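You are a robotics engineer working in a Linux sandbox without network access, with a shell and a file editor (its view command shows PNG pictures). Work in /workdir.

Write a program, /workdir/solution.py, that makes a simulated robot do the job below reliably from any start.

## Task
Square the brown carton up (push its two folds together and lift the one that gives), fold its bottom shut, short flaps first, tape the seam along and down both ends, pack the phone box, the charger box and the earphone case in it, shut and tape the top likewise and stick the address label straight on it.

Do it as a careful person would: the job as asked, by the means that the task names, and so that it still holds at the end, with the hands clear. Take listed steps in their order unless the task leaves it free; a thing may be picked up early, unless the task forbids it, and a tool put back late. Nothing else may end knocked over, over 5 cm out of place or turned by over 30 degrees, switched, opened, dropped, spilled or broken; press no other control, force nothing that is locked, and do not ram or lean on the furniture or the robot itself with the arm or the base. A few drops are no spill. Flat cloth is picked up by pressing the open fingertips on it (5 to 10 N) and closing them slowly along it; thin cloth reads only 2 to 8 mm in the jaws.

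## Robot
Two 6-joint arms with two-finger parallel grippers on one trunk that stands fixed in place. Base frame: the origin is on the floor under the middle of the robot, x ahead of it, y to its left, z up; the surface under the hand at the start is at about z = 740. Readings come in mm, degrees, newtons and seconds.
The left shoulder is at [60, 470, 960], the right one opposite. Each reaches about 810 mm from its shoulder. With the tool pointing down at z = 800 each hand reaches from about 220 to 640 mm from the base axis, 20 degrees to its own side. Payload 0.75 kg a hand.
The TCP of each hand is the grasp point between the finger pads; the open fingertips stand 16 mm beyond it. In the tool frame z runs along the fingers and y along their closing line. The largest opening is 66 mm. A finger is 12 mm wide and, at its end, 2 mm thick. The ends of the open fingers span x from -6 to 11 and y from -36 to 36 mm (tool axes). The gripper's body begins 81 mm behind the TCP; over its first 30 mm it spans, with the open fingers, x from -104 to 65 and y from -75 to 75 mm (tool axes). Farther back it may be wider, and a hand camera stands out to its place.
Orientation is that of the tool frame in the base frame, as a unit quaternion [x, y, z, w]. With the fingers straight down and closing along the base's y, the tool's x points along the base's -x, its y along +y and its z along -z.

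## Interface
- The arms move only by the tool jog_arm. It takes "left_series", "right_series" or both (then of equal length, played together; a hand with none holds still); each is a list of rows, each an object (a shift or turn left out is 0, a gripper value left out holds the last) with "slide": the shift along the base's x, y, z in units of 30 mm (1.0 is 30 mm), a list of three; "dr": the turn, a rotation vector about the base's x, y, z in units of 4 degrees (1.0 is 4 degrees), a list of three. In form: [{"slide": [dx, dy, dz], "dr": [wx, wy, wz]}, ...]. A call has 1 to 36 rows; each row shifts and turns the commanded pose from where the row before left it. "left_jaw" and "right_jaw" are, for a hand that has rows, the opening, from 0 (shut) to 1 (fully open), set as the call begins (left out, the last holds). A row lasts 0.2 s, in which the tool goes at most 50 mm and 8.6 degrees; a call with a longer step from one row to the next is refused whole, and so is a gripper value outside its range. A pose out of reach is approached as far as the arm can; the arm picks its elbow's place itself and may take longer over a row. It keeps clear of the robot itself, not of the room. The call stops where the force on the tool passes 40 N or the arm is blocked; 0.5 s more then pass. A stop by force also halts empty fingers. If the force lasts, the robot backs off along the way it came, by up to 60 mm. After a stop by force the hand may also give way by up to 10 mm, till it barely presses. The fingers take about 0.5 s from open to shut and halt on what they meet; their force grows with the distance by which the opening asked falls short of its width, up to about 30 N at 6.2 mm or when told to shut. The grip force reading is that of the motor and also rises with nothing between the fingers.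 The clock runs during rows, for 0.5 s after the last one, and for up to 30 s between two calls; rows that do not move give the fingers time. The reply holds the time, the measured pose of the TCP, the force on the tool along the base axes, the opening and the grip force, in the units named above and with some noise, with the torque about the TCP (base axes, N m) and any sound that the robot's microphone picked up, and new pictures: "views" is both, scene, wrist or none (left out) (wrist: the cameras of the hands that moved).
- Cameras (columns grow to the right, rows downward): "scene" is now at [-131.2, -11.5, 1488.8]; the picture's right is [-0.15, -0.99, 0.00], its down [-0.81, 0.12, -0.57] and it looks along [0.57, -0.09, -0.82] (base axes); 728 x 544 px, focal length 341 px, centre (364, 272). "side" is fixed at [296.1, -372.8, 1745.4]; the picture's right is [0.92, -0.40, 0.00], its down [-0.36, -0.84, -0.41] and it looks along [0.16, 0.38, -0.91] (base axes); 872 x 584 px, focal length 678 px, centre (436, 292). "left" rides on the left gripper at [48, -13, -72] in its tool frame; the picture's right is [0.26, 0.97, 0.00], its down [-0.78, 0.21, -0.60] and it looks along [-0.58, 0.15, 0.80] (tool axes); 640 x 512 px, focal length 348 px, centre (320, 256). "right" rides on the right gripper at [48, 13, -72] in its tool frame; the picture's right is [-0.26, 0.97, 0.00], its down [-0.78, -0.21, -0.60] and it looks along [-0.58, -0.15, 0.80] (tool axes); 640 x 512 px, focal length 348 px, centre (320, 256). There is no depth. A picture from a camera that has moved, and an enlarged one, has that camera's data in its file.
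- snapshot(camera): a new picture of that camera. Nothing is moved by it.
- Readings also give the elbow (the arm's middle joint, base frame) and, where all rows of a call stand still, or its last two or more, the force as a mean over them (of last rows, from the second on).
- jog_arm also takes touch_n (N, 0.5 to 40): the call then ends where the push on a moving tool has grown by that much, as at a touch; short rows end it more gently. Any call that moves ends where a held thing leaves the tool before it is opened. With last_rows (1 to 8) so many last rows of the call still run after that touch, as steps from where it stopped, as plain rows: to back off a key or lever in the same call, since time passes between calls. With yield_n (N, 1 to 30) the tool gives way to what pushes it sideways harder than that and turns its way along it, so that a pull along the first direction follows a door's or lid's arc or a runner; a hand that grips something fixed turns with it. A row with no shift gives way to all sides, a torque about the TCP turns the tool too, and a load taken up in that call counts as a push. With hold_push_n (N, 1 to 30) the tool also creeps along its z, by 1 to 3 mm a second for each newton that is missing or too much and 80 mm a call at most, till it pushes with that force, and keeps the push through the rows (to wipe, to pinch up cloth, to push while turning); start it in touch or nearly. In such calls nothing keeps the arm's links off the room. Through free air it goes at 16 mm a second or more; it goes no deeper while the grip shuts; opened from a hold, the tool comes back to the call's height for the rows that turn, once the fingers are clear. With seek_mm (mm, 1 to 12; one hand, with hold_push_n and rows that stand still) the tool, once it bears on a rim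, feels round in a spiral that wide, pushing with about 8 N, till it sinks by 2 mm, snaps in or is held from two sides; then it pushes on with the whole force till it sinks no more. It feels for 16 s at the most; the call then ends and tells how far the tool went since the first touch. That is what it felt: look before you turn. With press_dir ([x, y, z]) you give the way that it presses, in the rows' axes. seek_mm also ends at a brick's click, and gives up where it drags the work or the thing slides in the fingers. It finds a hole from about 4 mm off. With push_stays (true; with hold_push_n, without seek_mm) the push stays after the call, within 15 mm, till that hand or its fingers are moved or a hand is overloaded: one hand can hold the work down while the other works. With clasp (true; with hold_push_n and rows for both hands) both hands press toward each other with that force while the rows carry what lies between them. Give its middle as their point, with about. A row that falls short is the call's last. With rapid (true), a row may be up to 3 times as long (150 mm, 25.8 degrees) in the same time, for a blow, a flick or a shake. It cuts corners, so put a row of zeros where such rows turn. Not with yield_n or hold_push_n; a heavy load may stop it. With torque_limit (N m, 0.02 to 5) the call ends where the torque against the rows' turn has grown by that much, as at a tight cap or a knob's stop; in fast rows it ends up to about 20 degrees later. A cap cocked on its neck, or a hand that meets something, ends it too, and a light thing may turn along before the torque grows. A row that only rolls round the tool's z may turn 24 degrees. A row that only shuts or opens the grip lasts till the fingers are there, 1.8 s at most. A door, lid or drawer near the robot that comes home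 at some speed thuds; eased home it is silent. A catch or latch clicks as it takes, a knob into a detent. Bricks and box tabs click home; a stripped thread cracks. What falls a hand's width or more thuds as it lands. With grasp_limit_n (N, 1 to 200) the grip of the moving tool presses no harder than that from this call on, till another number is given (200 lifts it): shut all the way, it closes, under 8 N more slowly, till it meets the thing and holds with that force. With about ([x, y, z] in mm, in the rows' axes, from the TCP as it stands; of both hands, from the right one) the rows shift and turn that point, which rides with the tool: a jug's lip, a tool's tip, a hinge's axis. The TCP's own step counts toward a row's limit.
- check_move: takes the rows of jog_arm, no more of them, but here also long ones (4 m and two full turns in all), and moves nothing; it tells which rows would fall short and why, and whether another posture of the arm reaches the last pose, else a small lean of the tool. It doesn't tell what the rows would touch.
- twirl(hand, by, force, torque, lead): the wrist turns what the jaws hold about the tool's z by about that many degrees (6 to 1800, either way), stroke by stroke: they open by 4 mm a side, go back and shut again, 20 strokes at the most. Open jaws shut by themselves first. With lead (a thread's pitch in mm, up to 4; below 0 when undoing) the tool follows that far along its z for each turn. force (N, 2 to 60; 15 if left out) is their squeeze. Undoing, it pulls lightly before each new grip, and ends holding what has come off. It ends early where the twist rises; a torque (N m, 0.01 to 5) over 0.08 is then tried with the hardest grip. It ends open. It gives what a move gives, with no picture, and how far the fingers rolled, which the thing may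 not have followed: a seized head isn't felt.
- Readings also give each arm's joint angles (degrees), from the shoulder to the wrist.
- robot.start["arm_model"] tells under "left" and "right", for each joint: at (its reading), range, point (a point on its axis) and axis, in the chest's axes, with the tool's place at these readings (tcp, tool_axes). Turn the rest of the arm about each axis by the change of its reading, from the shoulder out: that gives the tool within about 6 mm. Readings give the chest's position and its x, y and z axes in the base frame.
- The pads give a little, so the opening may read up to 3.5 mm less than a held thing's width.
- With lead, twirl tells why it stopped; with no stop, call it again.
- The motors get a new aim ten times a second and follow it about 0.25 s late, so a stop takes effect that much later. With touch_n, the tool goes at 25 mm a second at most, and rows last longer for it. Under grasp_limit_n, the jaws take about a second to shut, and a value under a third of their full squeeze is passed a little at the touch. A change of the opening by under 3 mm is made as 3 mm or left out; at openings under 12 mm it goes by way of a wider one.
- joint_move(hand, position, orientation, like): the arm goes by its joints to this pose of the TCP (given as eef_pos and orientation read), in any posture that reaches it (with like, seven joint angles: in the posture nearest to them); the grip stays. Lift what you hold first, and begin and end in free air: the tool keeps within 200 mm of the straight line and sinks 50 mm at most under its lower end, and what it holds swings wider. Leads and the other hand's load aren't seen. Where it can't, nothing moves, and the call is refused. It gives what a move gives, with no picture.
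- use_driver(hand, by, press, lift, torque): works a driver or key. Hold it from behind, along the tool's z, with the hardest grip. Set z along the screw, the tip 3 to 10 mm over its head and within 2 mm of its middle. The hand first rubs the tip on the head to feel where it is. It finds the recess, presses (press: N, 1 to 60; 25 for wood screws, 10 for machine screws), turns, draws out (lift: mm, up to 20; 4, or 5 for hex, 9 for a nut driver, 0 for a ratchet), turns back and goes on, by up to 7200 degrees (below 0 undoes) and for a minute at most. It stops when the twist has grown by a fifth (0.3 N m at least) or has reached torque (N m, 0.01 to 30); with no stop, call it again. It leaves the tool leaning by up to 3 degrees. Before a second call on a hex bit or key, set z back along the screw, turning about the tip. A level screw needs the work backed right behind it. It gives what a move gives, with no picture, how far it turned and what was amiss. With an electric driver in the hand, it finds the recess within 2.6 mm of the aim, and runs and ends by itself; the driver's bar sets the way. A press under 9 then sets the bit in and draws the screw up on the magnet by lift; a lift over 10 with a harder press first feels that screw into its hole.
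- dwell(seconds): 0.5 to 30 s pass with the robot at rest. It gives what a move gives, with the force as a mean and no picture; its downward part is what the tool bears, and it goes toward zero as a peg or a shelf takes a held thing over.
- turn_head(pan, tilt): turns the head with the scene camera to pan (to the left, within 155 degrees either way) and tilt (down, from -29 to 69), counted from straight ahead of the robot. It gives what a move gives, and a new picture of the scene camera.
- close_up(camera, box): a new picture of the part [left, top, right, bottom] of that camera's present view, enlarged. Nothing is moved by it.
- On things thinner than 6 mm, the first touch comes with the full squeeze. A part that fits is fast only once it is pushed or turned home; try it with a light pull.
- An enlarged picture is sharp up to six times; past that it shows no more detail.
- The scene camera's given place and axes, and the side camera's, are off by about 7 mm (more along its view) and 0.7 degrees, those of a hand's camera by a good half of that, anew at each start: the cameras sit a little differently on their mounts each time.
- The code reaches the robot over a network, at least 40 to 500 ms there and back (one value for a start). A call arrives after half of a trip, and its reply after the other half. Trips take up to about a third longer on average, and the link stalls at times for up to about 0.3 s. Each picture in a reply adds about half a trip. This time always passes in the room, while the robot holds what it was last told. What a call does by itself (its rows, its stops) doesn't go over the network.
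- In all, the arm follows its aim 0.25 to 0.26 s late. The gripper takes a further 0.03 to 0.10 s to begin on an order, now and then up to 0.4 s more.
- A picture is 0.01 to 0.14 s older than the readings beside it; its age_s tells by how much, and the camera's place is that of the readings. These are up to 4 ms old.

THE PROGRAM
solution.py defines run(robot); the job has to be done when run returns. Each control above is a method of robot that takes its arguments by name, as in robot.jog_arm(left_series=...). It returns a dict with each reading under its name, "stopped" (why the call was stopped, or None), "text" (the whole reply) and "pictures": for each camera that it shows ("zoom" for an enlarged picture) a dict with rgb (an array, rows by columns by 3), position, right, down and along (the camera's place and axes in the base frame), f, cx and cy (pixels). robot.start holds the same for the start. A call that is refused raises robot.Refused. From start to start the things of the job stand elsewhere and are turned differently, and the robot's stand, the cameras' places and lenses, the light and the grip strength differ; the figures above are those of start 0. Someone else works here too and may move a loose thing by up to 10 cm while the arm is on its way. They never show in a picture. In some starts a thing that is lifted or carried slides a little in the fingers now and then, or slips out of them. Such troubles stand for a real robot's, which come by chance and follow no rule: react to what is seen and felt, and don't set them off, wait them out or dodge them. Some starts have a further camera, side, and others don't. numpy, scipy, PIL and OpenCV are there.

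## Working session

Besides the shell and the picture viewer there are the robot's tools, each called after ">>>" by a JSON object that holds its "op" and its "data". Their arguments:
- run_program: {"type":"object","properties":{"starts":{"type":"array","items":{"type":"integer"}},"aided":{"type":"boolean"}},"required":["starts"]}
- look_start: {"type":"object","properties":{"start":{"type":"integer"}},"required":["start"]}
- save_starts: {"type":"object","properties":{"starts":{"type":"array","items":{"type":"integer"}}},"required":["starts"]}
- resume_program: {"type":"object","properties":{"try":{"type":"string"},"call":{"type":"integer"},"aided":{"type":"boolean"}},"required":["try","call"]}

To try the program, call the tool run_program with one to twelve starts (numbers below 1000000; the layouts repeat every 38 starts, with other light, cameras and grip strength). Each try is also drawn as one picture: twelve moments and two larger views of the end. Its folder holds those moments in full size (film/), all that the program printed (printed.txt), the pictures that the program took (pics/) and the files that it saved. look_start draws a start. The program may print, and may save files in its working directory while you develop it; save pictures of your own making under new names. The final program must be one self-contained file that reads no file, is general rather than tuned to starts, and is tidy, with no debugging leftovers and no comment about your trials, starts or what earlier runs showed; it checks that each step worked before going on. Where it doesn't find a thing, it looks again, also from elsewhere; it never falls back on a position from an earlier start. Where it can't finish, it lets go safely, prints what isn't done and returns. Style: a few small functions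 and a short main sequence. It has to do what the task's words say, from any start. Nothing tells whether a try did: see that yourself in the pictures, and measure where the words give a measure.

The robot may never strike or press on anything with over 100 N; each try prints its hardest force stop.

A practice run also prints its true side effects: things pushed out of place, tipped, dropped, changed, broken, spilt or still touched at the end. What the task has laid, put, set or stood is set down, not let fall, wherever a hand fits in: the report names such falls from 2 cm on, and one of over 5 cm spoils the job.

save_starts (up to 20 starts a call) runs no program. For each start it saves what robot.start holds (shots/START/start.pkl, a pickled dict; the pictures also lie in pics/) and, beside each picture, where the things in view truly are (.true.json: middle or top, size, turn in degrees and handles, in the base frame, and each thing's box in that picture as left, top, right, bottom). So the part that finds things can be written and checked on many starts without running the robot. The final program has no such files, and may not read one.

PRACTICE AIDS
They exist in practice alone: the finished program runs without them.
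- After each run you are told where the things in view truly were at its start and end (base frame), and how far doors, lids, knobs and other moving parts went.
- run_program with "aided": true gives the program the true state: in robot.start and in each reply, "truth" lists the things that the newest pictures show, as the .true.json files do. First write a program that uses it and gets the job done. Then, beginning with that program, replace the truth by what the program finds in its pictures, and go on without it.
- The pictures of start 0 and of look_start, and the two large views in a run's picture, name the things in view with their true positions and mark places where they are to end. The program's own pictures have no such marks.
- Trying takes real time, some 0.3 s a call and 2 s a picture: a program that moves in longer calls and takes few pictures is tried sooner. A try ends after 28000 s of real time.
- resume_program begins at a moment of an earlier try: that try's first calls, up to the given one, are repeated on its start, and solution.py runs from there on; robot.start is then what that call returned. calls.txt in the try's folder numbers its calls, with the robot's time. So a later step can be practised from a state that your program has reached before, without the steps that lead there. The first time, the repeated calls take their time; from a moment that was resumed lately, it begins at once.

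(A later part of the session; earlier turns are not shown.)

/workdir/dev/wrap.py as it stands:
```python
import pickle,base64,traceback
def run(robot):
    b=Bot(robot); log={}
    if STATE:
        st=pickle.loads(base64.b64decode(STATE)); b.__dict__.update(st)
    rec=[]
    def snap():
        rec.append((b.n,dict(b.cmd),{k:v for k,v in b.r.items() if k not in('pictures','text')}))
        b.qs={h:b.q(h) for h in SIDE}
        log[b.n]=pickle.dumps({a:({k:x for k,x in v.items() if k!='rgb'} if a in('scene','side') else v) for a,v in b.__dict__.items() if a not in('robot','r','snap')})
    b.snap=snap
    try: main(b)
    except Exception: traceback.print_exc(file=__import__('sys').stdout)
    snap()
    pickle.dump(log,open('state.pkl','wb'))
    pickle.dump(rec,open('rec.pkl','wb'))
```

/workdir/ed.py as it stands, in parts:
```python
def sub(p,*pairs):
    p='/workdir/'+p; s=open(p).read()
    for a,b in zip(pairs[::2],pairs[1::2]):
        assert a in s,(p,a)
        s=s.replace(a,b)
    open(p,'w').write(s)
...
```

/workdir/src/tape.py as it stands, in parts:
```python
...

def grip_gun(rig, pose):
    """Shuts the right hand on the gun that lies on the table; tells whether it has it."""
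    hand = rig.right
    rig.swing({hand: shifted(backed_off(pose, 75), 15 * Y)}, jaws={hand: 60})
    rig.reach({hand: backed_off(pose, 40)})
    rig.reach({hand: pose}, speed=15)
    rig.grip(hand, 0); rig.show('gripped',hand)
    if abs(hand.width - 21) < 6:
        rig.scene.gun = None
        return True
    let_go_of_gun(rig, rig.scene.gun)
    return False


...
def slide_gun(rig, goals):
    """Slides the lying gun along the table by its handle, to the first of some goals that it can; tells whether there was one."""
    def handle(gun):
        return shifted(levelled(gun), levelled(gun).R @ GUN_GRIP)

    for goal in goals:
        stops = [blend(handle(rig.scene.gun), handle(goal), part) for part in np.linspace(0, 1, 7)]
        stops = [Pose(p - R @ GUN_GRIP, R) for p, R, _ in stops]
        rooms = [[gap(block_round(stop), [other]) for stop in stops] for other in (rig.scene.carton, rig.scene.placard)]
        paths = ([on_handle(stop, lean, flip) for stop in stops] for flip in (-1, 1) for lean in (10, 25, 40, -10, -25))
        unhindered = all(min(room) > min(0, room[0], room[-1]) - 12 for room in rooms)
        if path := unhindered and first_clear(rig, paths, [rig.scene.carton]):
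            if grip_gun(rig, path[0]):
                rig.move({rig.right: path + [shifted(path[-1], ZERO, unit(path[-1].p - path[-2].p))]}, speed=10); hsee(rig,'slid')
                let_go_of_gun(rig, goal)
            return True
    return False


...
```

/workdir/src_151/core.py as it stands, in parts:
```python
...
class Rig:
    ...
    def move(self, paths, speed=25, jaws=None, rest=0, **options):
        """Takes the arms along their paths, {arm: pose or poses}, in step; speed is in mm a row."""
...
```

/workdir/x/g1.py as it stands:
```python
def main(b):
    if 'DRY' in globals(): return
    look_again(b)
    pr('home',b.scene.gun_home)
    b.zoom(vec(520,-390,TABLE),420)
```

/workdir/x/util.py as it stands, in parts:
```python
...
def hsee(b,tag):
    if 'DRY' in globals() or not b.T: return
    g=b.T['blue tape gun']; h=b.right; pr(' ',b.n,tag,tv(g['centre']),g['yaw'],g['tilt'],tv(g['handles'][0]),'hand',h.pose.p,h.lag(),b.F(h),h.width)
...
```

```bash
cd /workdir && cat src/scene.py && cat v/base.py && ls runs | tail -50
```

```text
# ---------------------------------------------------------------- where things are

# A standing carton: the middle of its upper rim, at the height of the long flaps' hinges, the way of its seam, how far it
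# is off square, how far its upper flaps are folded in, from the side that the seam points to on, and whether tape holds them.
Box = namedtuple('Box', 'top along skew flaps taped', defaults=(0.0, UPRIGHT, False))
# A lying carton: the middle of its lower right edge, the way to its left fold, and how far it is open.
Tube = namedtuple('Tube', 'corner along opening')
LONG_SIDES, SHORT_SIDES = (90, 270), (0, 180)       # in degrees from the way of the seam
SIDES = LONG_SIDES + SHORT_SIDES
# The part of the table where a thing is looked for: its middle and half sizes, and how far the thing may be turned.
WHEREABOUTS = {'goods': ((450, 10), (220, 290), 90), 'label': ((610, 110), (170, 200), 50),
               'tape gun': ((520, -500), (170, 170), 50)}
# The score from which a match is trusted.
SURE = {'phone box': 0.33, 'charger box': 0.33, 'earphone case': 0.28, 'label': 0.33, 'tape gun': 0.3, 'held gun': 0.2,
        'fallen gun': 0.25, 'carton': 0.26}


def lies_flat(gun):
    return abs(gun.R[2, 2]) > 0.95


def block_round(gun, margin=0):
    size = (307 + 2 * margin, 125 + 2 * margin, 58 if lies_flat(gun) else 230)
    return Thing(at_height(gun.p + gun.R @ vec(-141, 51, 0), TABLE), level(yaw_of(gun.R[:, 0])), size)


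def model_of(box):
    return BOTTOM_UP if box.top[2] > TABLE + WALL + FLAP / 2 else TOP_UP


def values_of(box):
    return vec(*box.top[:2], yaw_of(box.along), box.skew, *box.flaps)


class Scene:
    """Where the things of the job were last seen."""

    def __init__(self):
        self.edge = self.mat = self.carton = self.tube = self.box = self.gun = self.gun_home = self.label = None
        self.side, self.back = -600, 700
        self.goods, self.places = {}, {}        # the goods known to lie on the table; where each thing was last
        self.misses, self.doubts = [], []       # grips that missed; places at which a hand's camera made nothing out

    @property
    def feeder(self):
        label = self.label
        return [label, Thing(label.centre + 26 * label.along, label.along, (120, 122, 75))] if label else []

    @property
    def wall(self):
        return Thing(vec(0, self.side - 516, TABLE), X, (4000, 1000, 2000))

    @property
    def placard(self):
        return Thing(vec(self.back + 200, -260, TABLE), X, (400, 480, 100))

    def screens(self):
        """The blocks that may hide a thing on the table, or whose print may be taken for one."""
        blocks = [(self.placard.centre + 50 * Z, np.eye(3), np.divide(self.placard.size, 2))]
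        return blocks + (model_of(self.box)(values_of(self.box), ZERO).blocks if self.box else [])

    def obstacles(self):
        return [thing for thing in (self.carton, self.gun and block_round(self.gun), *self.feeder, *self.goods.values()) if thing]

    def note(self, name, values, height=0.0):
        centre, along = vec(*values[:2], TABLE + height), level(values[2])
        self.places[name] = centre
        if name == 'tape gun':
            self.gun = lying_gun(GUN_HUB, *values)
        elif name == 'label':
            self.label = Thing(centre, along, SIZES[name])
        else:
            self.goods[name] = Thing(centre, along, SIZES[name])

    def note_tube(self, x, y, yaw, opening):
        along, overhang, height = level(yaw), SHORT * cos(opening), SHORT * sin(opening) + 2 * CARD
        self.box, self.tube = None, Tube(vec(x, y, TABLE) + along * (overhang - LONG / 2), along, opening)
        self.carton = Thing(vec(x, y, TABLE) + along * overhang / 2, along, (LONG + abs(overhang), WALL + 2 * FLAP, height))

    def note_box(self, box):
        rise, spread = FLAP * cos(min(map(abs, box.flaps))), -FLAP * sin(min(0, *box.flaps))
        size = (LONG + 8, SHORT + 8 + 2 * spread, box.top[2] - TABLE + rise + 2)
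        self.box, self.carton = box, Thing(at_height(box.top, TABLE), box.along, size)


def make_sure(rig, name, point, radius, match_in, least=0.7):
    """Looks, if need be again and from elsewhere, till the views give a good match; gives its values.

    In poor light a fair one, with at least this part of the score, will do if several looks agree on it.
    """
    seen = []
    for views in views_of(rig, point, radius):
        seen.append(match_in(views))
        if seen[-1].score > SURE[name]:
            return seen[-1].values
    values, score = best_of(seen)
    if score > least * SURE[name] and sum(norm(match.values[:2] - values[:2]) < 12 for match in seen) > len(seen) / 2:
        return values
    raise Trouble(f'the {name} is nowhere to be seen')


def find(rig, name):
    """Finds a good, the label or the tape gun: near where it was last, or else wherever such a thing may lie."""
    def look_within(middle, reach, **options):
        def match_in(views):
            return search(views, KINDS[name], vec(*middle, 0), reach, swing, screens)

        rig.scene.note(name, make_sure(rig, name, vec(*middle, TABLE + 30), max(reach) + 110, match_in, **options))

    screens = () if name == 'tape gun' else rig.scene.screens()
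    *area, swing = WHEREABOUTS['goods' if name in STOWAGE else name]
    if name in rig.scene.places:
        with suppress(Trouble):
            return look_within(rig.scene.places[name][:2], (125, 125), least=1)
    look_within(*area)


def match_fallen_gun(views, home, middle):
    """The best match of the tape gun where it belongs, or else by its blue handle, however it has come to rest."""
    def resting(pitch, roll):
        gun = lying_gun(GUN_HANDLE, 0, 0, 0, pitch, roll)
        kind = FALLEN_GUN._replace(height=(gun.p + gun.R @ GUN_HANDLE)[2] - TABLE)
        guesses = [vec(*place, 0, pitch, roll) for place in patches(views[0], kind, middle, (330, 350))[:3]]
        return locate(views, kind.model, guesses, (40, 40), 180, 8, 2, vec(10, 10, 5, 2, 2))

    at_home = vec(*(home.p + home.R @ GUN_HANDLE)[:2], yaw_of(home.R[:, 0]), 0, 0)
    match = locate(views, FALLEN_GUN.model, [at_home], (70, 70), 35, 5, 2, vec(10, 10, 5, 0.01, 0.01))
    return match if match.score > 0.33 else best_of([match] + [resting(*rest) for rest in GUN_RESTS])


def find_fallen_gun(rig):
    def match_in(views):
        return match_fallen_gun([view.without(scene.carton) for view in views], scene.gun_home, middle)

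    scene, middle = rig.scene, vec(520, -390, TABLE)
    scene.gun = lying_gun(GUN_HANDLE, *make_sure(rig, 'fallen gun', middle, 420, match_in))
    return scene.gun


def match_close(views, name, centre, along):
    """The best match of a thing from close by, where an error in the hand's height shows on a box; that is the last value."""
    def model(values, eye):
        return placed(KINDS[name].model(values[:3], eye - values[3] * Z), values[3] * Z, np.eye(3))

    def within(reach, swing, *changes):
        guesses = [vec(*centre[:2], yaw_of(along), centre[2] - TABLE) + (0, 0, *change) for change in ((0, 0), *changes)]
        return locate(views, model, guesses, (reach, reach), swing, 4, spread=vec(10, 10, 5, 3 if 'box' in name else 0.01))

    if name == 'earphone case':
        near = within(12, 8, (90, 0))
    else:
        near = within(10, 8, *[(0, -7), (0, 4)] * int('box' in name and centre[2] == TABLE))
    far = within(80, 0)
    return far if far.score > near.score + 0.06 else near


def confirm(rig, arm, name, centre, along):
    """Looks from a hand at what it is about to take; tells whether it is still there, and notes where it is if that shows.

    If the hand's camera makes nothing out, the thing has to be found again; when it is then where it was, that will do.
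    """
    scene, (values, score) = rig.scene, match_close([look(rig, arm.camera)], name, centre, along)
    there = norm(values[:2] - centre[:2]) < 22
    if score > SURE[name] * (0.7 if there else 1):
        scene.note(name, values[:3], values[3])
        return there
    if any(norm(centre[:2] - place) < 12 for place in scene.doubts):
        return True
    scene.doubts.append(centre[:2])
    scene.goods.pop(name, None)
    return False


def match_flat(views):
    values, score = locate(views, LYING, [vec(420, -240, 90)], (190, 210), 110, 10, 5)
    return Match(np.r_[values, 2], score)


def roof_of(tube):
    """The middle of the lying carton's upper wall."""
    return tube.corner + tube.along * (LONG / 2 - SHORT * cos(tube.opening)) + Z * (SHORT * sin(tube.opening) + 1.5 * CARD)


def match_tube(views, tube, reach, swing):
    """The best match of the lying carton, however far it is open, within reach and swing of where it is expected."""
    spread = vec(10, 10, 5, 8)
    guesses = [vec(*roof_of(tube._replace(opening=opening))[:2], yaw_of(tube.along), opening) for opening in (2, 30, 55, 88)]
    values = locate(views, LYING, guesses, reach, swing, 8, 1, spread).values
    return refine(views, LYING, tune(views, LYING, values, 3, np.arange(2, 110, 3)), spread)


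def find_flat(rig):
    rig.scene.note_tube(*make_sure(rig, 'carton', vec(430, -170, TABLE), 400, match_flat))


def find_tube(rig):
    tube = rig.scene.tube
    middle = tube.corner + 35 * tube.along + 60 * Z
    rig.scene.note_tube(*make_sure(rig, 'carton', middle, 290, lambda views: match_tube(views, tube, (45, 70), 16)))


def match_box(views, box, reach, swing, sides=SIDES, skews=(-7, 0, 7)):
    """The best match of the standing carton within reach and swing of this one; the flaps on these sides may stand anyhow."""
    model, spread = model_of(box), vec(10, 10, 5, 5, 8, 8, 8, 8)
    guesses = [values_of(box._replace(skew=box.skew + skew)) for skew in skews]
    values = locate(views, model, guesses, (reach, reach), swing, 7, 2, spread).values
    expected = refine(views, model, values, spread)
    values = tune(views, model, values, 3, values[3] + steps(9, 3))
    for side in sides:
        if side % 180 or min(values[5::2]) < 70:
            values = tune(views, model, values, 4 + side // 90, np.arange(-42, 91, 4) if side % 180 else np.arange(-10, 103, 4))
    return best_of([expected, refine(views, model, values, spread)])


def find_box(rig, box, *sides, reach=28, swing=12):
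    """Finds the standing carton, which is expected as given, and how far the flaps on these sides are folded in."""
    def match_in(views):
        match = match_box(views, box, reach, swing, sides, (0,))
        for enough, wider in ((0.31, 35), (SURE['carton'], 90)):
            if match.score < enough:
                match = best_of([match, match_box(views, box, 120, wider, () if box.taped else SIDES)])
        return match

    x, y, yaw, skew, *flaps = make_sure(rig, 'carton', box.top - 20 * Z, 190 + reach, match_in)
    rig.scene.note_box(Box(vec(x, y, box.top[2]), level(yaw), skew, tuple(flaps), box.taped))
    return rig.scene.box


def find_loose_carton(rig):
    """Finds the carton, whose flaps are still straight, whether it lies flat, lies open or stands."""
    def match_in(views):
        return best_of([match_flat(views), match_tube(views, tube, (130, 150), 45), match_box(views, box, 130, 90, ())])

    middle = vec(410, -170, TABLE)
    tube, box = Tube(middle - 35 * Y, Y, 2), Box(middle + vec(0, 50, FLAP + WALL), level(125))
    x, y, yaw, *more = make_sure(rig, 'carton', middle + 60 * Z, 400, match_in)
    if len(more) == 1:
        rig.scene.note_tube(x, y, yaw, *more)
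    else:
        rig.scene.note_box(Box(vec(x, y, box.top[2]), level(yaw), more[0], tuple(more[1:])))


def survey(rig):
    rig.retire()
    rig.scene.edge, rig.scene.back, rig.scene.mat, rig.scene.side = bare_wood(look(rig, rig.head))
    for name in KINDS:
        find(rig, name)
    find_flat(rig)
exec(open('/workdir/x/load.py').read())
import json,time
np.set_printoptions(precision=2)
class Body:
    def __init__(s,errors=None):
        s.left,s.right=s.arms=Arm('left'),Arm('right'); s.head=Camera('scene'); s.cams={c.name:c for c in(s.head,s.left.camera,s.right.camera)}
        for a in s.arms: a.joints=a.goal=np.zeros(6); a.width=66
        for k,e in (errors or {}).items():
            s.cams[k].errors=e
            if s.cams[k].arm: s.cams[k].arm.offsets=e[6:]
    def view(s,p): return View(Shot(s.cams[p['cam']],dict(p,rgb=cv2.imdecode(p['rgb'],1) if p['rgb'].ndim<3 else p['rgb']),p['joints'],p['width'],p.get('limbs',[])))
def unp(f): return Unp(open(f,'rb')).load()
def tile(ims,cols,name='a',scale=1):
    h=max(i.shape[0] for i in ims); w=max(i.shape[1] for i in ims); M=np.zeros((h*-(-len(ims)//cols),w*cols,3),np.uint8)
    for k,i in enumerate(ims): M[k//cols*h:][:i.shape[0],k%cols*w:][:,:i.shape[1]]=i if i.ndim==3 else i[...,None]
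    cv2.imwrite(f'/workdir/tmp/{name}.png',cv2.resize(M[...,::-1],None,fx=scale,fy=scale,interpolation=cv2.INTER_AREA))
def draw(v,shapes,gamma=.7,crop=None,size=None):
    im=(255*(v.rgb/255.)**gamma).astype(np.uint8); k=1; o=np.zeros(2)
    if crop is not None:
        c=v.pixels(crop[0]); h=crop[1]*v.f/norm(crop[0]-v.p); k=size/2/h; o=size/2-k*c
        im=cv2.warpAffine(im,np.c_[np.eye(2)*k,o],(size,size),flags=cv2.INTER_CUBIC)
    for sh,col in zip(shapes,[(255,0,0),(0,255,255),(255,0,255),(0,255,0),(255,255,0),(0,0,255)]*3):
        if not isinstance(sh,Shape): sh=sh[0](sh[1],v.p)
        for u in v.pixels(sh.points[in_sight(v,sh)])*k+o:
            if abs(u).max()<3000: cv2.circle(im,tuple((u*16).round().astype(int)),16,col,-1,cv2.LINE_AA,4)
    return im
def survey_of(run,s):
    d=unp(f'/workdir/runs/{run}_start{s}/cal.pkl'); b=Body(d['errors']); return b,[b.view(p) for p in d['survey']],d['T']

def kept(run,s,pat):
    for f in sorted(glob.glob(f'/workdir/runs/{run}_start{s}/v{pat}.pkl')):
        d=unp(f); b=Body(d['errors']); b.T=d['T']; b.gauge=d['gauge']; b.args=d.get('args'); b.scene=Scene(); b.name=f.split('/')[-2][:3]+'_'+f.split('start')[-1][:-4]; yield b,[b.view(p) for p in d['views']]
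146_start120
146_start122
146_start125
146_start127
146_start130
146_start131
146_start132
146_start134
146_start148
146_start149
147_start17
148_start122
148_start127
148_start131
148_start148
148_start23
149_start122
149_start127
149_start131
149_start34
150_start160
150_start165
150_start169
150_start171
150_start173
150_start175
150_start176
150_start177
150_start178
150_start179
150_start186
150_start188
151_start190
151_start193
151_start196
151_start198
151_start204
151_start209
151_start211
151_start212
151_start213
151_start218
151_start225
151_start227
152_start190
152_start196
152_start204
153_start190
154_start190
155_start190
```

```bash
cd /workdir && cat > tmp/e.py <<'E'
from ed import *
sub('src/tape.py','''def grip_gun(rig, pose):
    """Shuts the right hand on the gun that lies on the table; tells whether it has it."""''','''def grip_gun(rig, pose, widest=27):
    """Shuts the right hand on the gun that lies on the table; tells whether it has it."""''',
'''    if abs(hand.width - 21) < 6:
        rig.scene.gun = None''','''    if 15 < hand.width < widest:
        rig.scene.gun = None''',
'''                if grip_gun(rig, path[0]):
                    rig.move({rig.right: path[:-1]}, speed=10); hsee(rig,'tipped')''','''                if grip_gun(rig, path[0], 42):
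                    rig.move({rig.right: path[:-1]}, speed=10); hsee(rig,'tipped')''')
E
PYTHONPATH=. python3 tmp/e.py && ./mk.py 152_start190:284 x/g1.py 2>&1 | tail -5; cat mk.py | head -40
```

```text
Traceback (most recent call last):
  File "/workdir/./mk.py", line 6, in <module>
    r,c=a.pop(0).split(':'); r,_,s=r.partition('_'); d=glob.glob(f'runs/{int(r):03d}_start{s or "*"}')[0]
                                                       ~~~~~~~~~~~~~~~~~~~~~~~~~~~~~~~~~~~~~~~~~~~~~~~^^^
IndexError: list index out of range
#!/usr/bin/env python3
# mk.py [run:call] experiment.py : all of src/ + x/util.py + experiment + harness
import sys,pickle,base64,glob,py_compile,os
os.chdir('/workdir'); a=sys.argv[1:]; st=''
if ':' in a[0]:
    r,c=a.pop(0).split(':'); r,_,s=r.partition('_'); d=glob.glob(f'runs/{int(r):03d}_start{s or "*"}')[0]
    log=pickle.load(open(d+'/state.pkl','rb')); c=int(c) if c else max(log)
    st=base64.b64encode(log[c]).decode(); print(d,c)
src=[f'src/{n}.py' for n in open('src/ORDER').read().split()]
open('solution.py','w').write(''.join(open(f).read()+'\n' for f in src+['x/util.py']+a)+f'STATE={st!r}\n'+open('x/wrap.py').read())
py_compile.compile('solution.py',doraise=True)
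os.system('python3 dry.py')
```

```bash
cd /workdir && ./mk.py 152_190:284 x/g1.py 2>&1 | tail -5
```

```text
dry 25 ok 284
runs/152_start190 284
```

>>> {"op": "resume_program", "data": {"try": "152_start190", "call": 284, "aided": true}}

```text
start 190: the program ran to its end; ended at 800 s after 35 calls; force stops 1, the hardest at 42 N; side effects: post gun is still touched; picture: runs/156_start190/film.png
truly, at the start (base frame, mm): phone box middle [328.0, 123.0, 757.0], turned -90.0 degrees; brown carton inside top [450.0, -99.0, 818.0], turned -128.0 degrees; charger box middle [413.0, 190.0, 757.0], turned -1.0 degrees; earphone case middle [442.0, 81.0, 752.0], turned -47.0 degrees; address label middle [587.0, 176.0, 815.0], turned -54.0 degrees; brown carton back bottom flap middle [323.0, -190.0, 751.0], turned to 0.0 degrees (shut 90.0, open 0.0); brown carton front bottom flap middle [415.0, -72.0, 742.0], turned to 0.0 degrees (shut 90.0, open 0.0); brown carton left bottom flap middle [440.0, -47.0, 748.0], turned to 0.0 degrees (shut 90.0, open 0.0); brown carton back wall middle [391.0, -243.0, 751.0], turned to 178.0 degrees (shut 90.0, open 0.0); brown carton left wall middle [505.0, -98.0, 748.0], turned to 2.0 degrees (shut 90.0, open 0.0); label feeder middle [608.0, 192.0, 777.0], turned -54.0 degrees; brown carton back top flap middle [459.0, -296.0, 751.0], turned to 0.0 degrees (shut 90.0, open 0.0); yellow test lead middle [325.0, 386.0, 743.0]; white test lead middle [430.0, 389.0, 742.0]; brown carton front top flap middle [551.0, -178.0, 742.0], turned to 0.0 degrees (shut 90.0, open 0.0); brown carton left top flap middle [570.0, -148.0, 748.0], turned to 0.0 degrees (shut 90.0, open 0.0)
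truly, at the end (base frame, mm): brown carton middle [420.0, -55.0, 864.0], turned 136.0 degrees; phone box middle [301.0, 158.0, 757.0], turned -90.0 degrees; brown carton inside top [367.0, -111.0, 906.0], turned 136.0 degrees; charger box middle [413.0, 190.0, 757.0], turned -1.0 degrees; earphone case middle [443.0, 78.0, 752.0], turned 92.0 degrees; address label middle [587.0, 176.0, 815.0], turned -54.0 degrees; blue tape gun middle [432.0, -414.0, 769.0], turned 102.0 degrees; yellow banana plug middle [303.0, 533.0, 746.0], turned 0.0 degrees; brown carton left top flap middle [446.0, -186.0, 782.0], turned to -1.0 degrees (shut 90.0, open 0.0); yellow banana plug middle [347.0, 533.0, 746.0], turned 0.0 degrees; brown carton left wall middle [446.0, -186.0, 864.0], turned to 87.4 degrees (shut 90.0, open 0.0); white usb plug middle [408.0, 531.0, 744.0], turned 0.0 degrees; yellow test lead middle [325.0, 386.0, 743.0]; white usb plug middle [452.0, 531.0, 744.0], turned 0.0 degrees; brown carton left bottom flap middle [420.0, -158.0, 907.0], turned to 92.1 degrees (shut 90.0, open 0.0); brown carton back top flap middle [311.0, -161.0, 778.0], turned to 2.0 degrees (shut 90.0, open 0.0)
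truly, parts that move: brown carton back bottom flap turns from 90 (shut) to 0 (open) degrees: 0 at the start, 0 to 53.4 on the way, 53.4 at the end; brown carton front bottom flap turns from 90 (shut) to 0 (open) degrees: 0 at the start, 0 to 53.2 on the way, 53.2 at the end; brown carton left bottom flap turns from 90 (shut) to 0 (open) degrees: 0 at the start, 0 to 92.1 on the way, 92.1 at the end; brown carton back wall turns from 90 (shut) to 0 (open) degrees: 178 at the start, 92.6 to 178 on the way, 92.6 at the end; brown carton left wall turns from 90 (shut) to 0 (open) degrees: 2 at the start, 2 to 87.4 on the way, 87.4 at the end; brown carton back top flap turns from 90 (shut) to 0 (open) degrees: 0 at the start, 0 to 2 on the way, 2 at the end; brown carton front top flap turns from 90 (shut) to 0 (open) degrees: 0 at the start, -0.7 to 0 on the way, -0.7 at the end; brown carton left top flap turns from 90 (shut) to 0 (open) degrees: 0 at the start, -1 to 0 on the way, -1 at the end
285 box [367 -119] 135 -3 [95 52 94 54] 51 e [-7 -2] -1 th 87 [0 -2 2 1]
286 fallen [729 -513 771] 132 0 [740 -495 772] 134 90
  294 gripped r [594 -362 879] lag [-1 1 1] [-5 0 2] 24
  295 towed [444 -393 790] 134 91 [509 -460 772] hand [361 -321 880] [-2 1 0] [8 6 0] 24
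299 fallen [500 -472 771] 133 0 [509 -460 772] 134 90
  307 gripped r [502 -473 748] lag [1 -1 2] [-9 0 4] 34
  308 tipped [410 -428 795] 122 55 [468 -503 783] hand [452 -521 766] [-1 1 1] [-10 -1 1] 34
312 fallen [460 -513 768] 101 1 [468 -502 769] 102 0
STOP 319 stopped in row 1 (right hand): the force on the tool passed its limit at 42 N (the readings are from after the
FAIL 319 Trouble('stopped in row 1 (right hand): the force on the tool passed its limit at 42 N (the readings are from after the  settle:402 < reach:406 < grip_gun:1975 < hoist_gun:2093 < shift_by_handle:2157 < bring_gun_home:2167 < look_again:2525
  319 end l [281 519 1063] lag [0 0 0] [0 1 0] 66 r [474 -541 760] lag [0 0 0] [-2 0 3] 60
```

View /workdir/runs/156_start190/film.png

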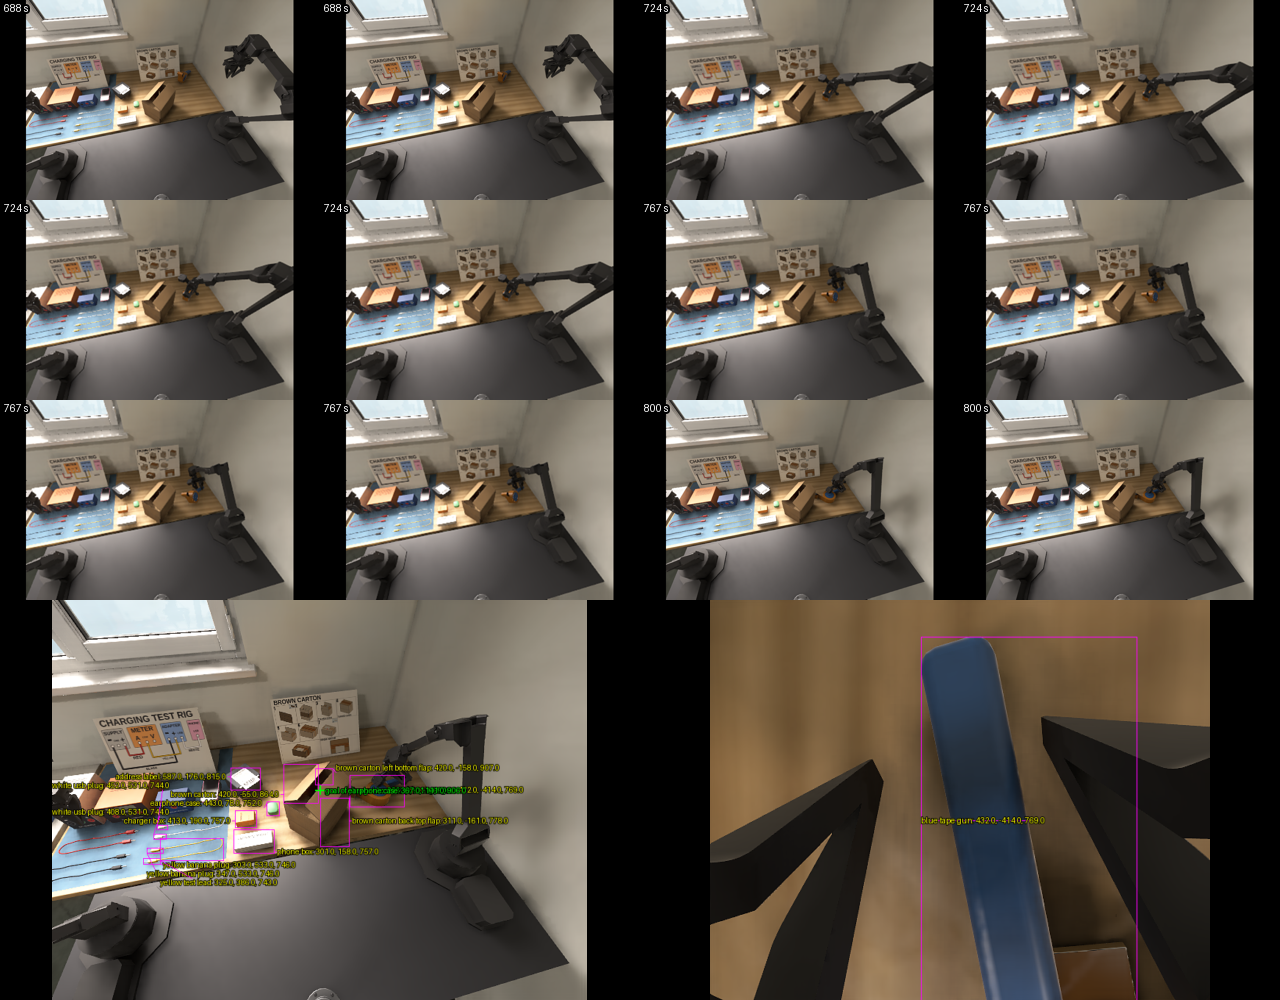

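```bash
cd /workdir && cat runs/156_start190/log.txt | tail -20; tail -12 runs/156_start190/calls.txt | cut -c1-300; ls runs/156_start190 runs/156_start190/pics | head -60; sed -n 1,444p src/core.py
```

```text
285 box [367 -119] 135 -3 [95 52 94 54] 51 e [-7 -2] -1 th 87 [0 -2 2 1]
286 fallen [729 -513 771] 132 0 [740 -495 772] 134 90
  294 gripped r [594 -362 879] lag [-1 1 1] [-5 0 2] 24
  295 towed [444 -393 790] 134 91 [509 -460 772] hand [361 -321 880] [-2 1 0] [8 6 0] 24
299 fallen [500 -472 771] 133 0 [509 -460 772] 134 90
  307 gripped r [502 -473 748] lag [1 -1 2] [-9 0 4] 34
  308 tipped [410 -428 795] 122 55 [468 -503 783] hand [452 -521 766] [-1 1 1] [-10 -1 1] 34
312 fallen [460 -513 768] 101 1 [468 -502 769] 102 0
STOP 319 stopped in row 1 (right hand): the force on the tool passed its limit at 42 N (the readings are from after the
FAIL 319 Trouble('stopped in row 1 (right hand): the force on the tool passed its limit at 42 N (the readings are from after the  settle:402 < reach:406 < grip_gun:1975 < hoist_gun:2093 < shift_by_handle:2157 < bring_gun_home:2167 < look_again:2525
  319 end l [281 519 1063] lag [0 0 0] [0 1 0] 66 r [474 -541 760] lag [0 0 0] [-2 0 3] 60
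308 767.1 s jog_arm
309 768.7 s jog_arm
310 769.9 s jog_arm
311 774.7 s jog_arm
312 774.8 s close_up
313 793.9 s jog_arm
314 794.9 s jog_arm
315 795.6 s jog_arm
316 796.8 s jog_arm
317 797.6 s jog_arm
318 798.5 s jog_arm
319 799.7 s jog_arm
runs/156_start190:
calls.txt
film
film.png
log.txt
pics
printed.txt
rec.pkl
solution.py
state.pkl
v285_box.pkl
v286_fallen.pkl
v299_fallen.pkl
v312_fallen.pkl

runs/156_start190/pics:
327_zoom.json
327_zoom.png
328_zoom.json
328_zoom.png
342_zoom.json
342_zoom.png
356_zoom.json
356_zoom.png
"""Squares a flat carton up, tapes its bottom, packs it, tapes its top and labels it.

The arms and cameras are first calibrated against each other from pictures. Things are found by matching their edges in
the pictures, and every step ends with a look at what it did. The main sequence is STEPS and run(), at the end.
Lengths are in mm, angles in degrees and forces in N.
"""
import math
from collections import namedtuple
from contextlib import suppress
from functools import cache, cached_property, lru_cache, partial
from itertools import combinations, islice, product

import cv2
import numpy as np
from scipy.spatial.transform import Rotation

X, Y, Z = np.eye(3)
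ZERO = np.zeros(3)
TABLE = 740.0


class Trouble(Exception):
    """A step did not work out."""


class Dropped(Trouble):
    """What a hand held has slipped out of it."""


# ---------------------------------------------------------------- geometry

# A place, an orientation, and the force that the hand is to exert there.
Pose = namedtuple('Pose', 'p R force', defaults=(ZERO,))
# A block on the table: the middle of its base, the way of its length, and its length, width and height.
Thing = namedtuple('Thing', 'centre along size')


def vec(*values):
    return np.array(values, float)


def norm(v):
    return math.hypot(*v)


def cross(a, b):
    return vec(a[1] * b[2] - a[2] * b[1], a[2] * b[0] - a[0] * b[2], a[0] * b[1] - a[1] * b[0])


def unit(v):
    return np.asarray(v, float) / norm(v)


def sin(degrees):
    return math.sin(math.radians(degrees))


def cos(degrees):
    return math.cos(math.radians(degrees))


def wrap(degrees, period=360):
    return (degrees + period / 2) % period - period / 2


def level(yaw):
    """The horizontal direction with this yaw."""
    return vec(cos(yaw), sin(yaw), 0)


def compass(count):
    """Horizontal directions all round."""
    angles = (np.arange(count) + 0.5) * 2 * math.pi / count
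    return np.c_[np.cos(angles), np.sin(angles), 0 * angles]


def yaw_of(v):
    return math.degrees(math.atan2(v[1], v[0]))


def at_height(p, z):
    return vec(p[0], p[1], z)


def rotation(degrees):
    return cv2.Rodrigues(np.radians(degrees))[0]


def turn(axis, degrees):
    return rotation(unit(axis) * degrees)


def turn_between(a, b):
    """Rotation vector in degrees that takes orientation a to b."""
    return np.degrees(Rotation.from_matrix(b @ a.T).as_rotvec())


def frame(z, x=None, y=None):
    """The orientation with this z axis whose x or y axis is nearest to the one given."""
    z = unit(z)
    x = unit(cross(cross(z, x) if y is None else y, z))
    return np.c_[x, cross(z, x), z]


def blend(a, b, s):
    return Pose(a.p + s * (b.p - a.p), rotation(turn_between(a.R, b.R) * s) @ a.R, a.force + s * (b.force - a.force))


def shifted(pose, shift, force=ZERO):
    return Pose(pose.p + shift, pose.R, force)


def distances(points, thing):
    """How far points are from a thing."""
    local = (points - thing.centre) @ np.c_[thing.along, cross(Z, thing.along), Z]
    beyond = np.c_[np.abs(local[:, :2]) - np.divide(thing.size[:2], 2), local[:, 2] - thing.size[2]]
    return np.linalg.norm(np.maximum(beyond, 0), axis=1) + np.minimum(beyond.max(1), 0)


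# ---------------------------------------------------------------- arms

SHOULDER = vec(60, -470, 960)       # of the right arm; the left one is its mirror image
UPPER_ARM, FOREARM, HAND, ELBOW_SET = 305.9, 300.0, 200.0, 11.31
JOINT_LOW = vec(-173, -102, 28, -176, 4, -176)      # the wrist is never taken through its stretched posture
JOINT_HIGH = vec(173, 68, 176, 176, 124, 176)
STIFFNESS = vec(1.5, 3.8, 3.4, 0.9, 1.8, 0.17) * 1000       # N mm per degree
FRICTION = vec(0.1, 0.62, 0.45, 0.2, 0.26, 0.2)             # degrees by which a moving joint trails
SAG = 7.6                                                   # N of its own weight that the arm does not make up for
FINGERTIPS = Pose(vec(0, 0, 16), np.eye(3))
# The hand as groups of balls (x, y, z in the tool frame, and radius): rail and wrist, camera, bracket; and one shut finger.
HAND_PARTS = [np.array([(x, y, -85, 16) for x in (-7, 7) for y in (-62, -31, 0, 31, 62)]
                       + [(0, 0, -122, 28), (0, 0, -160, 36), (0, 0, -200, 34)]),
              np.array([(54, 0, -82, 22), (25, 0, -95, 14)]),
              np.array([(-90, -10, -117, 24), (-90, 10, -117, 24), (-45, 0, -112, 24)])]
FINGER_BALLS = np.array([(x * (0.35 * back + 1), 0.34 * back, 16 - back, 3 + back / 25)
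                         for back in (2, 20, 40, 64) for x in (-1, 0, 1)])


class Arm:
    """Kinematics of one arm, and the aims that make its soft joints follow a path and press as asked.

    Poses are those of the working frame: the fingertips, or the part of a held thing that does the work.
    """

    def __init__(self, name):
        self.name = name
        self.side = 1 if name == 'left' else -1
        self.mirror = np.diag([1.0, -self.side, 1.0])
        self.camera = Camera(name, self)
        self.work, self.load, self.cargo = FINGERTIPS, 0.0, []
        self.force = ZERO
        self.offsets = np.zeros(6)      # true joint angles less their readings
        self.way = np.zeros(6)
        self.leads = np.array([-FRICTION, FRICTION])
        self.joints = self.goal = self.aim = self.width = self.droop = self.adrift = None

    def tcp(self, q):
        upper, fore = 90 - q[1] - ELBOW_SET, 90 - q[1] - q[2]
        wrist = (level(q[0]) * (UPPER_ARM * cos(upper) + FOREARM * cos(fore))
                 + Z * (UPPER_ARM * sin(upper) + FOREARM * sin(fore)))
        T = rotation(Z * q[0]) @ rotation(Y * -fore) @ rotation(X * q[3]) @ rotation(Y * q[4]) @ rotation(X * q[5])
        R = np.c_[-T[:, 2], T[:, 1], T[:, 0]]
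        return Pose(self.mirror @ (SHOULDER + wrist + HAND * R[:, 2]), self.mirror @ R @ self.mirror)

    def pose_at(self, q):
        p, R, _ = self.tcp(q)
        return Pose(p + R @ self.work.p, R @ self.work.R)

    @property
    def pose(self):
        """Where the working frame is."""
        return self.pose_at(self.joints)

    @property
    def target(self):
        """Where the working frame was last sent."""
        return self.pose_at(self.goal)._replace(force=self.force)

    @property
    def busy(self):
        """Whether the hand holds something, or holds it down."""
        return bool(self.load) or self.force.any()

    def hold(self, pose, weight, cargo):
        """Makes the frame of a held thing, which is at this pose, the working frame; cargo is its balls in that frame."""
        p, R, _ = self.tcp(self.joints)
        self.work, self.load, self.cargo = Pose(R.T @ (pose.p - p), R.T @ pose.R), weight, cargo

    def holding_at(self, pose):
        """The working frame's pose when the fingertips are at this one."""
        return Pose(pose.p + pose.R @ (self.work.p - FINGERTIPS.p), pose.R @ self.work.R)

    def release(self):
        self.work, self.load, self.cargo = FINGERTIPS, 0.0, []

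    def posture(self, pose):
        """The joint angles that put the working frame at this pose; None if there are none."""
        R = pose.R @ self.work.R.T
        wrist = self.mirror @ (pose.p - R @ self.work.p - HAND * R[:, 2]) - SHOULDER
        span, out = norm(wrist), norm(wrist[:2])
        if not 60 < span < UPPER_ARM + FOREARM:
            return None
        upper = math.atan2(wrist[2], out) + math.acos((UPPER_ARM ** 2 + span ** 2 - FOREARM ** 2) / (2 * UPPER_ARM * span))
        fore = math.degrees(math.atan2(wrist[2] - UPPER_ARM * math.sin(upper), out - UPPER_ARM * math.cos(upper)))
        q1, q2 = yaw_of(wrist), 90 - math.degrees(upper) - ELBOW_SET
        R = self.mirror @ R @ self.mirror
        T = rotation(Y * fore) @ rotation(Z * -q1) @ np.c_[R[:, 2], R[:, 1], -R[:, 0]]
        q = vec(q1, q2, 90 - fore - q2, yaw_of((-T[2, 0], T[1, 0])), math.degrees(math.acos(np.clip(T[0, 0], -1, 1))),
                yaw_of((T[0, 2], T[0, 1])))
        return q if np.all(q - self.offsets > JOINT_LOW) and np.all(q - self.offsets < JOINT_HIGH) else None

    def solve(self, pose, near=None):
        q = self.posture(pose)
        if q is None or near is not None and np.abs(q - near).max() > 50:
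            raise Trouble(f'the {self.name} hand cannot reach {np.round(pose.p)}')
        return q

    def reaches(self, pose):
        """Whether the arm gets there with its elbow well bent and its wrist off its limits."""
        q = self.posture(pose)
        return q is not None and q[2] > 48 and q[4] > 13 and np.abs(q[[3, 5]]).max() < 162

    def homeward(self, point):
        """The horizontal direction from a point to the shoulder."""
        return unit(at_height(self.mirror @ SHOULDER - point, 0))

    def raised(self, pose, height):
        """A pose this far above another, tipped toward the shoulder if it can't be reached otherwise."""
        axis = cross(Z, self.homeward(pose.p))
        poses = [Pose(pose.p + height * Z, turn(axis, lean) @ pose.R) for lean in range(0, 45, 4)]
        return next(filter(self.reaches, poses), poses[0])

    def hand_balls(self, pose, opening):
        """The groups of balls (middles, radii) that make up the hand at this pose, with its fingers that far apart."""
        fingers = [(FINGER_BALLS + (0, opening / 2, 0, 0)) * (1, side, 1, 1) for side in (-1, 1)]
        return [(pose.p + (part[:, :3] - self.work.p) @ self.work.R @ pose.R.T, part[:, 3]) for part in HAND_PARTS + fingers]

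    def clearance(self, pose, things, opening):
        """The least room between things and the hand with what it holds."""
        cargo = [([pose.p + pose.R @ middle], [radius]) for middle, radius in self.cargo]
        middles, radii = map(np.concatenate, zip(*self.hand_balls(pose, opening), *cargo))
        return min([(distances(middles, thing) - radii).min() for thing in things], default=math.inf)

    def limbs(self):
        """The arm as it stands, in groups of balls whose hulls hold it."""
        q, hand = self.joints, self.hand_balls(self.pose, self.width)
        elbow = self.mirror @ (SHOULDER + UPPER_ARM * (level(q[0]) * sin(q[1] + ELBOW_SET) + Z * cos(q[1] + ELBOW_SET)))
        return [(middles, radii + 3) for middles, radii in hand] + [(np.array([hand[0][0][-1], elbow]), vec(38, 55)),
                                                                   (np.array([elbow, self.mirror @ SHOULDER]), vec(55, 55))]

    def levers(self, q, point):
        """Shift in mm, per radian of each joint, of a point fixed in the tool frame."""
        places = [self.tcp(q + 0.01 * step) for step in np.vstack([np.zeros(6), np.eye(6)])]
        places = np.array([p + R @ point for p, R, _ in places])
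        return (places[1:] - places[0]) / math.radians(0.01)

    def lead_to(self, q, force):
        """The aim for the next row: ahead of q by what friction, weight and the wanted force take up."""
        step = q - self.goal
        self.way = np.clip(self.way + step / 0.08, -1, 1)
        self.goal, self.force = q, force
        torque = self.levers(q, vec(0, 0, -0.7 * HAND))[:, 2] * SAG
        if self.load or force.any():
            torque += self.levers(q, self.work.p) @ force + self.levers(q, self.work.p / 2)[:, 2] * self.load
        return self.tcp(q - self.offsets + (self.leads * [1 - self.way, 1 + self.way]).sum(0) / 2 + torque / STIFFNESS)

    def learn(self):
        """Takes from what the joints are off by, in free air, how far ahead their aims have to be."""
        error = self.goal - self.joints
        self.leads = self.leads + error * np.array([self.way < -0.5, self.way > 0.5])
        self.leads = np.clip(self.leads, -3 * FRICTION - 0.5, 3 * FRICTION + 0.5)
        self.way = np.where(np.abs(error) > 0.1, np.sign(error), self.way)

    def set_offsets(self, offsets):
        self.joints, self.goal = self.joints + offsets - self.offsets, self.goal + offsets - self.offsets
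        self.offsets = offsets

    def lag(self):
        """How far the working frame is short of where it was sent."""
        return self.target.p - self.pose.p


def row_count(a, b, mm, degrees):
    return max(1, math.ceil(max(norm(b.p - a.p) / mm, norm(turn_between(a.R, b.R)) / degrees,
                                norm(b.force - a.force) / 3) - 1e-6))


class Rig:
    """The robot, with moves along poses for one arm or both."""

    def __init__(self, robot):
        self.robot = robot
        self.left, self.right = self.arms = Arm('left'), Arm('right')
        self.head = Camera('scene')
        self.heard = []
        self.scene = Scene()
        self.read(robot.start)
        for arm in self.arms:
            self.restart(arm)
            arm.aim = Pose(arm.aim.p, frame(-Z, y=Y))

    def read(self, reply):
        for arm in self.arms:
            if arm.name + '_width' in reply:
                arm.joints = np.delete(vec(*reply[arm.name + '_joint angles']), 2) + arm.offsets
                arm.width = reply[arm.name + '_width']
        for line in reply['text'].split('\n'):
            if line.startswith('heard:'):
                self.heard += line[6:].replace(',', ' ').split()
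        return reply

    def call(self, control, **arguments):
        try:
            return self.read(getattr(self.robot, control)(**arguments))
        except self.robot.Refused as refusal:
            raise Trouble(f'{control} was refused: {refusal}')

    @staticmethod
    def restart(arm):
        """At the start and after a stop, the controller aims a little above where the arm is."""
        arm.goal, arm.aim, arm.force = arm.joints, shifted(arm.tcp(arm.joints - arm.offsets), 8 * Z), ZERO
        arm.way, arm.adrift = np.zeros(6), True

    def find_aim(self, arm):
        """Tells where the controller aims: coming home from the same side, the arm always rests equally far off that."""
        self.play({arm: [(arm.goal - back, ZERO) for back in (2, 4, 6, 4, 2, 1, 0, 0)]})
        rest = arm.tcp(arm.joints - arm.offsets)
        arm.droop = arm.droop or Pose(rest.p - arm.aim.p, rest.R @ arm.aim.R.T); pr(self.n,'aim',arm.name,rest.p-arm.droop.p-arm.aim.p,turn_between(arm.aim.R,arm.droop.R.T@rest.R))
        arm.aim, arm.adrift = Pose(rest.p - arm.droop.p, arm.droop.R.T @ rest.R), False

    def move(self, paths, speed=25, jaws=None, rest=0, **options):
        """Takes the arms along their paths, {arm: pose or poses}, in step; speed is in mm a row."""
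        paths = {arm: [path] if isinstance(path, Pose) else list(path) for arm, path in paths.items()}
        here = {arm: arm.target for arm in paths}
        tracks = {arm: [(arm.goal, arm.force)] for arm in paths}
        for i in range(max(map(len, paths.values()))):
            there = {arm: path[min(i, len(path) - 1)] for arm, path in paths.items()}
            rows = max(row_count(here[arm], there[arm], speed, min(6, 2 + speed / 5)) for arm in paths)
            for arm, track in tracks.items():
                for row in range(1, rows + 1):
                    pose = blend(here[arm], there[arm], row / rows)
                    track.append((arm.solve(pose, near=track[-1][0]), pose.force))
            here = there
        self.play({arm: track[1:] + track[-1:] * rest for arm, track in tracks.items()}, jaws, **options)

    def route(self, arm, pose, opening):
        """Joint angles, a row apart, on the lowest way to a pose that keeps the hand off the obstacles."""
        def room(q):
            return arm.clearance(arm.pose_at(q), obstacles, opening)

        end, obstacles, routes = arm.solve(pose), self.scene.obstacles(), []
        for height in (0, 40, 80, 130, 190):
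            try:
                stops = [arm.goal] + [arm.solve(arm.raised(arm.pose_at(q), height)) for q in (arm.goal, end) if height] + [end]
            except Trouble:
                break
            route = [a + (b - a) * s for a, b in zip(stops, stops[1:])
                     for s in np.linspace(0, 1, 2 + int(np.abs((b - a) / vec(4, 4, 4, 7, 7, 8)).max()))[1:]]
            routes.append((min(map(room, route)), route))
            if routes[-1][0] > min(25, room(arm.goal) - 2, room(end) - 2):
                break
        return max(routes, key=lambda route: route[0])[1]

    def swing(self, poses, jaws=None):
        """Takes the arms through free air to their poses, {arm: pose}."""
        routes = {arm: self.route(arm, pose, max(arm.width, (jaws or {}).get(arm, 0))) for arm, pose in poses.items()}
        rows = max(map(len, routes.values()))
        self.play({arm: [(route[min(row, len(route) - 1)], ZERO) for row in range(rows)] for arm, route in routes.items()}, jaws)

    def play(self, tracks, jaws=None, **options):
        """Sends rows that lead the arms through their tracks of (joint angles, force)."""
        series = {arm: [] for arm in tracks}
        for steps in zip(*tracks.values()):
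            aims = {arm: arm.lead_to(*step) for arm, step in zip(tracks, steps)}
            parts = max(row_count(arm.aim, aim, 48, 8.3) for arm, aim in aims.items())
            for arm, aim in aims.items():
                series[arm] += parts * [{'slide': list((aim.p - arm.aim.p) / 30 / parts),
                                         'dr': list(turn_between(arm.aim.R, aim.R) / 4 / parts)}]
                arm.aim = aim
        options.update({arm.name + '_jaw': float(np.clip(mm / 66, 0, 1)) for arm, mm in (jaws or {}).items()})
        for first in range(0, max(map(len, series.values())), 36):
            reply = self.call('jog_arm', **{arm.name + '_series': rows[first:first + 36]
                                            for arm, rows in series.items()}, **options)
            emptied = [arm for arm in self.arms if arm.load and arm.width < 10]
            if reply['stopped'] or emptied or 'out of reach' in reply['text']:
                for arm in self.arms if reply['stopped'] else tracks:
                    self.restart(arm)
                if emptied or 'left the tool' in (reply['stopped'] or ''):
                    for arm in self.arms:
                        arm.release()
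                    raise Dropped('something slipped out of a hand')
                raise Trouble(reply['stopped'] or 'an arm was in its own way or the other one\'s')

    def settle(self, *arms, within=1.5):
        """Corrects what the arms, in free air, are off by."""
        for _ in range(3):
            off = [arm for arm in arms if norm(arm.lag()) > within]
            if not off:
                break
            for arm in off:
                arm.learn()
            self.play({arm: [(arm.goal, arm.force)] for arm in off})

    def reach(self, paths, **options):
        self.move(paths, **options)
        self.settle(*paths)

    def feel(self, ways, most=30):
        """Edges the arms on the way they came, {arm: direction}, until each is held up; tells whether all were."""
        trails = {arm: [arm.pose.p @ way] for arm, way in ways.items()}
        for _ in range(int(most / 3)):
            self.move({arm: shifted(arm.target, 3 * ways[arm], arm.force) for arm in trails})
            for arm, trail in list(trails.items()):
                trail.append(arm.pose.p @ ways[arm])
                if len(trail) > 2 and trail[-1] - trail[-3] < 2.2:
                    del trails[arm]
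            if not trails:
                return True
        return False

    def grip(self, arm, opening, **options):
        """Sets the opening in mm and gives the fingers time."""
        self.play({arm: [(arm.goal, arm.force)] * 4}, {arm: opening}, **options)

    def retire(self, *arms):
        """Takes the hands that are not busy up and aside, out of the head's view of the table."""
        homes = {arm: Pose(vec(280, 520 * arm.side, 1060), frame(-Z, x=-X)) for arm in arms or self.arms if not arm.busy}
        away = {arm: home for arm, home in homes.items() if norm(arm.target.p - home.p) > 5}
        if away:
            self.swing(away)
        for arm in homes:
            if arm.adrift:
                self.find_aim(arm)

    def wait(self, seconds):
        parts = math.ceil(seconds / 30)
        for _ in range(parts):
            self.call('dwell', seconds=seconds / parts)


def leaning(toward, lean, x=None, y=None):
    """Fingers down, with the hand tipped toward this horizontal direction."""
    return frame(-Z * cos(lean) - toward * sin(lean), x=x, y=y)
```

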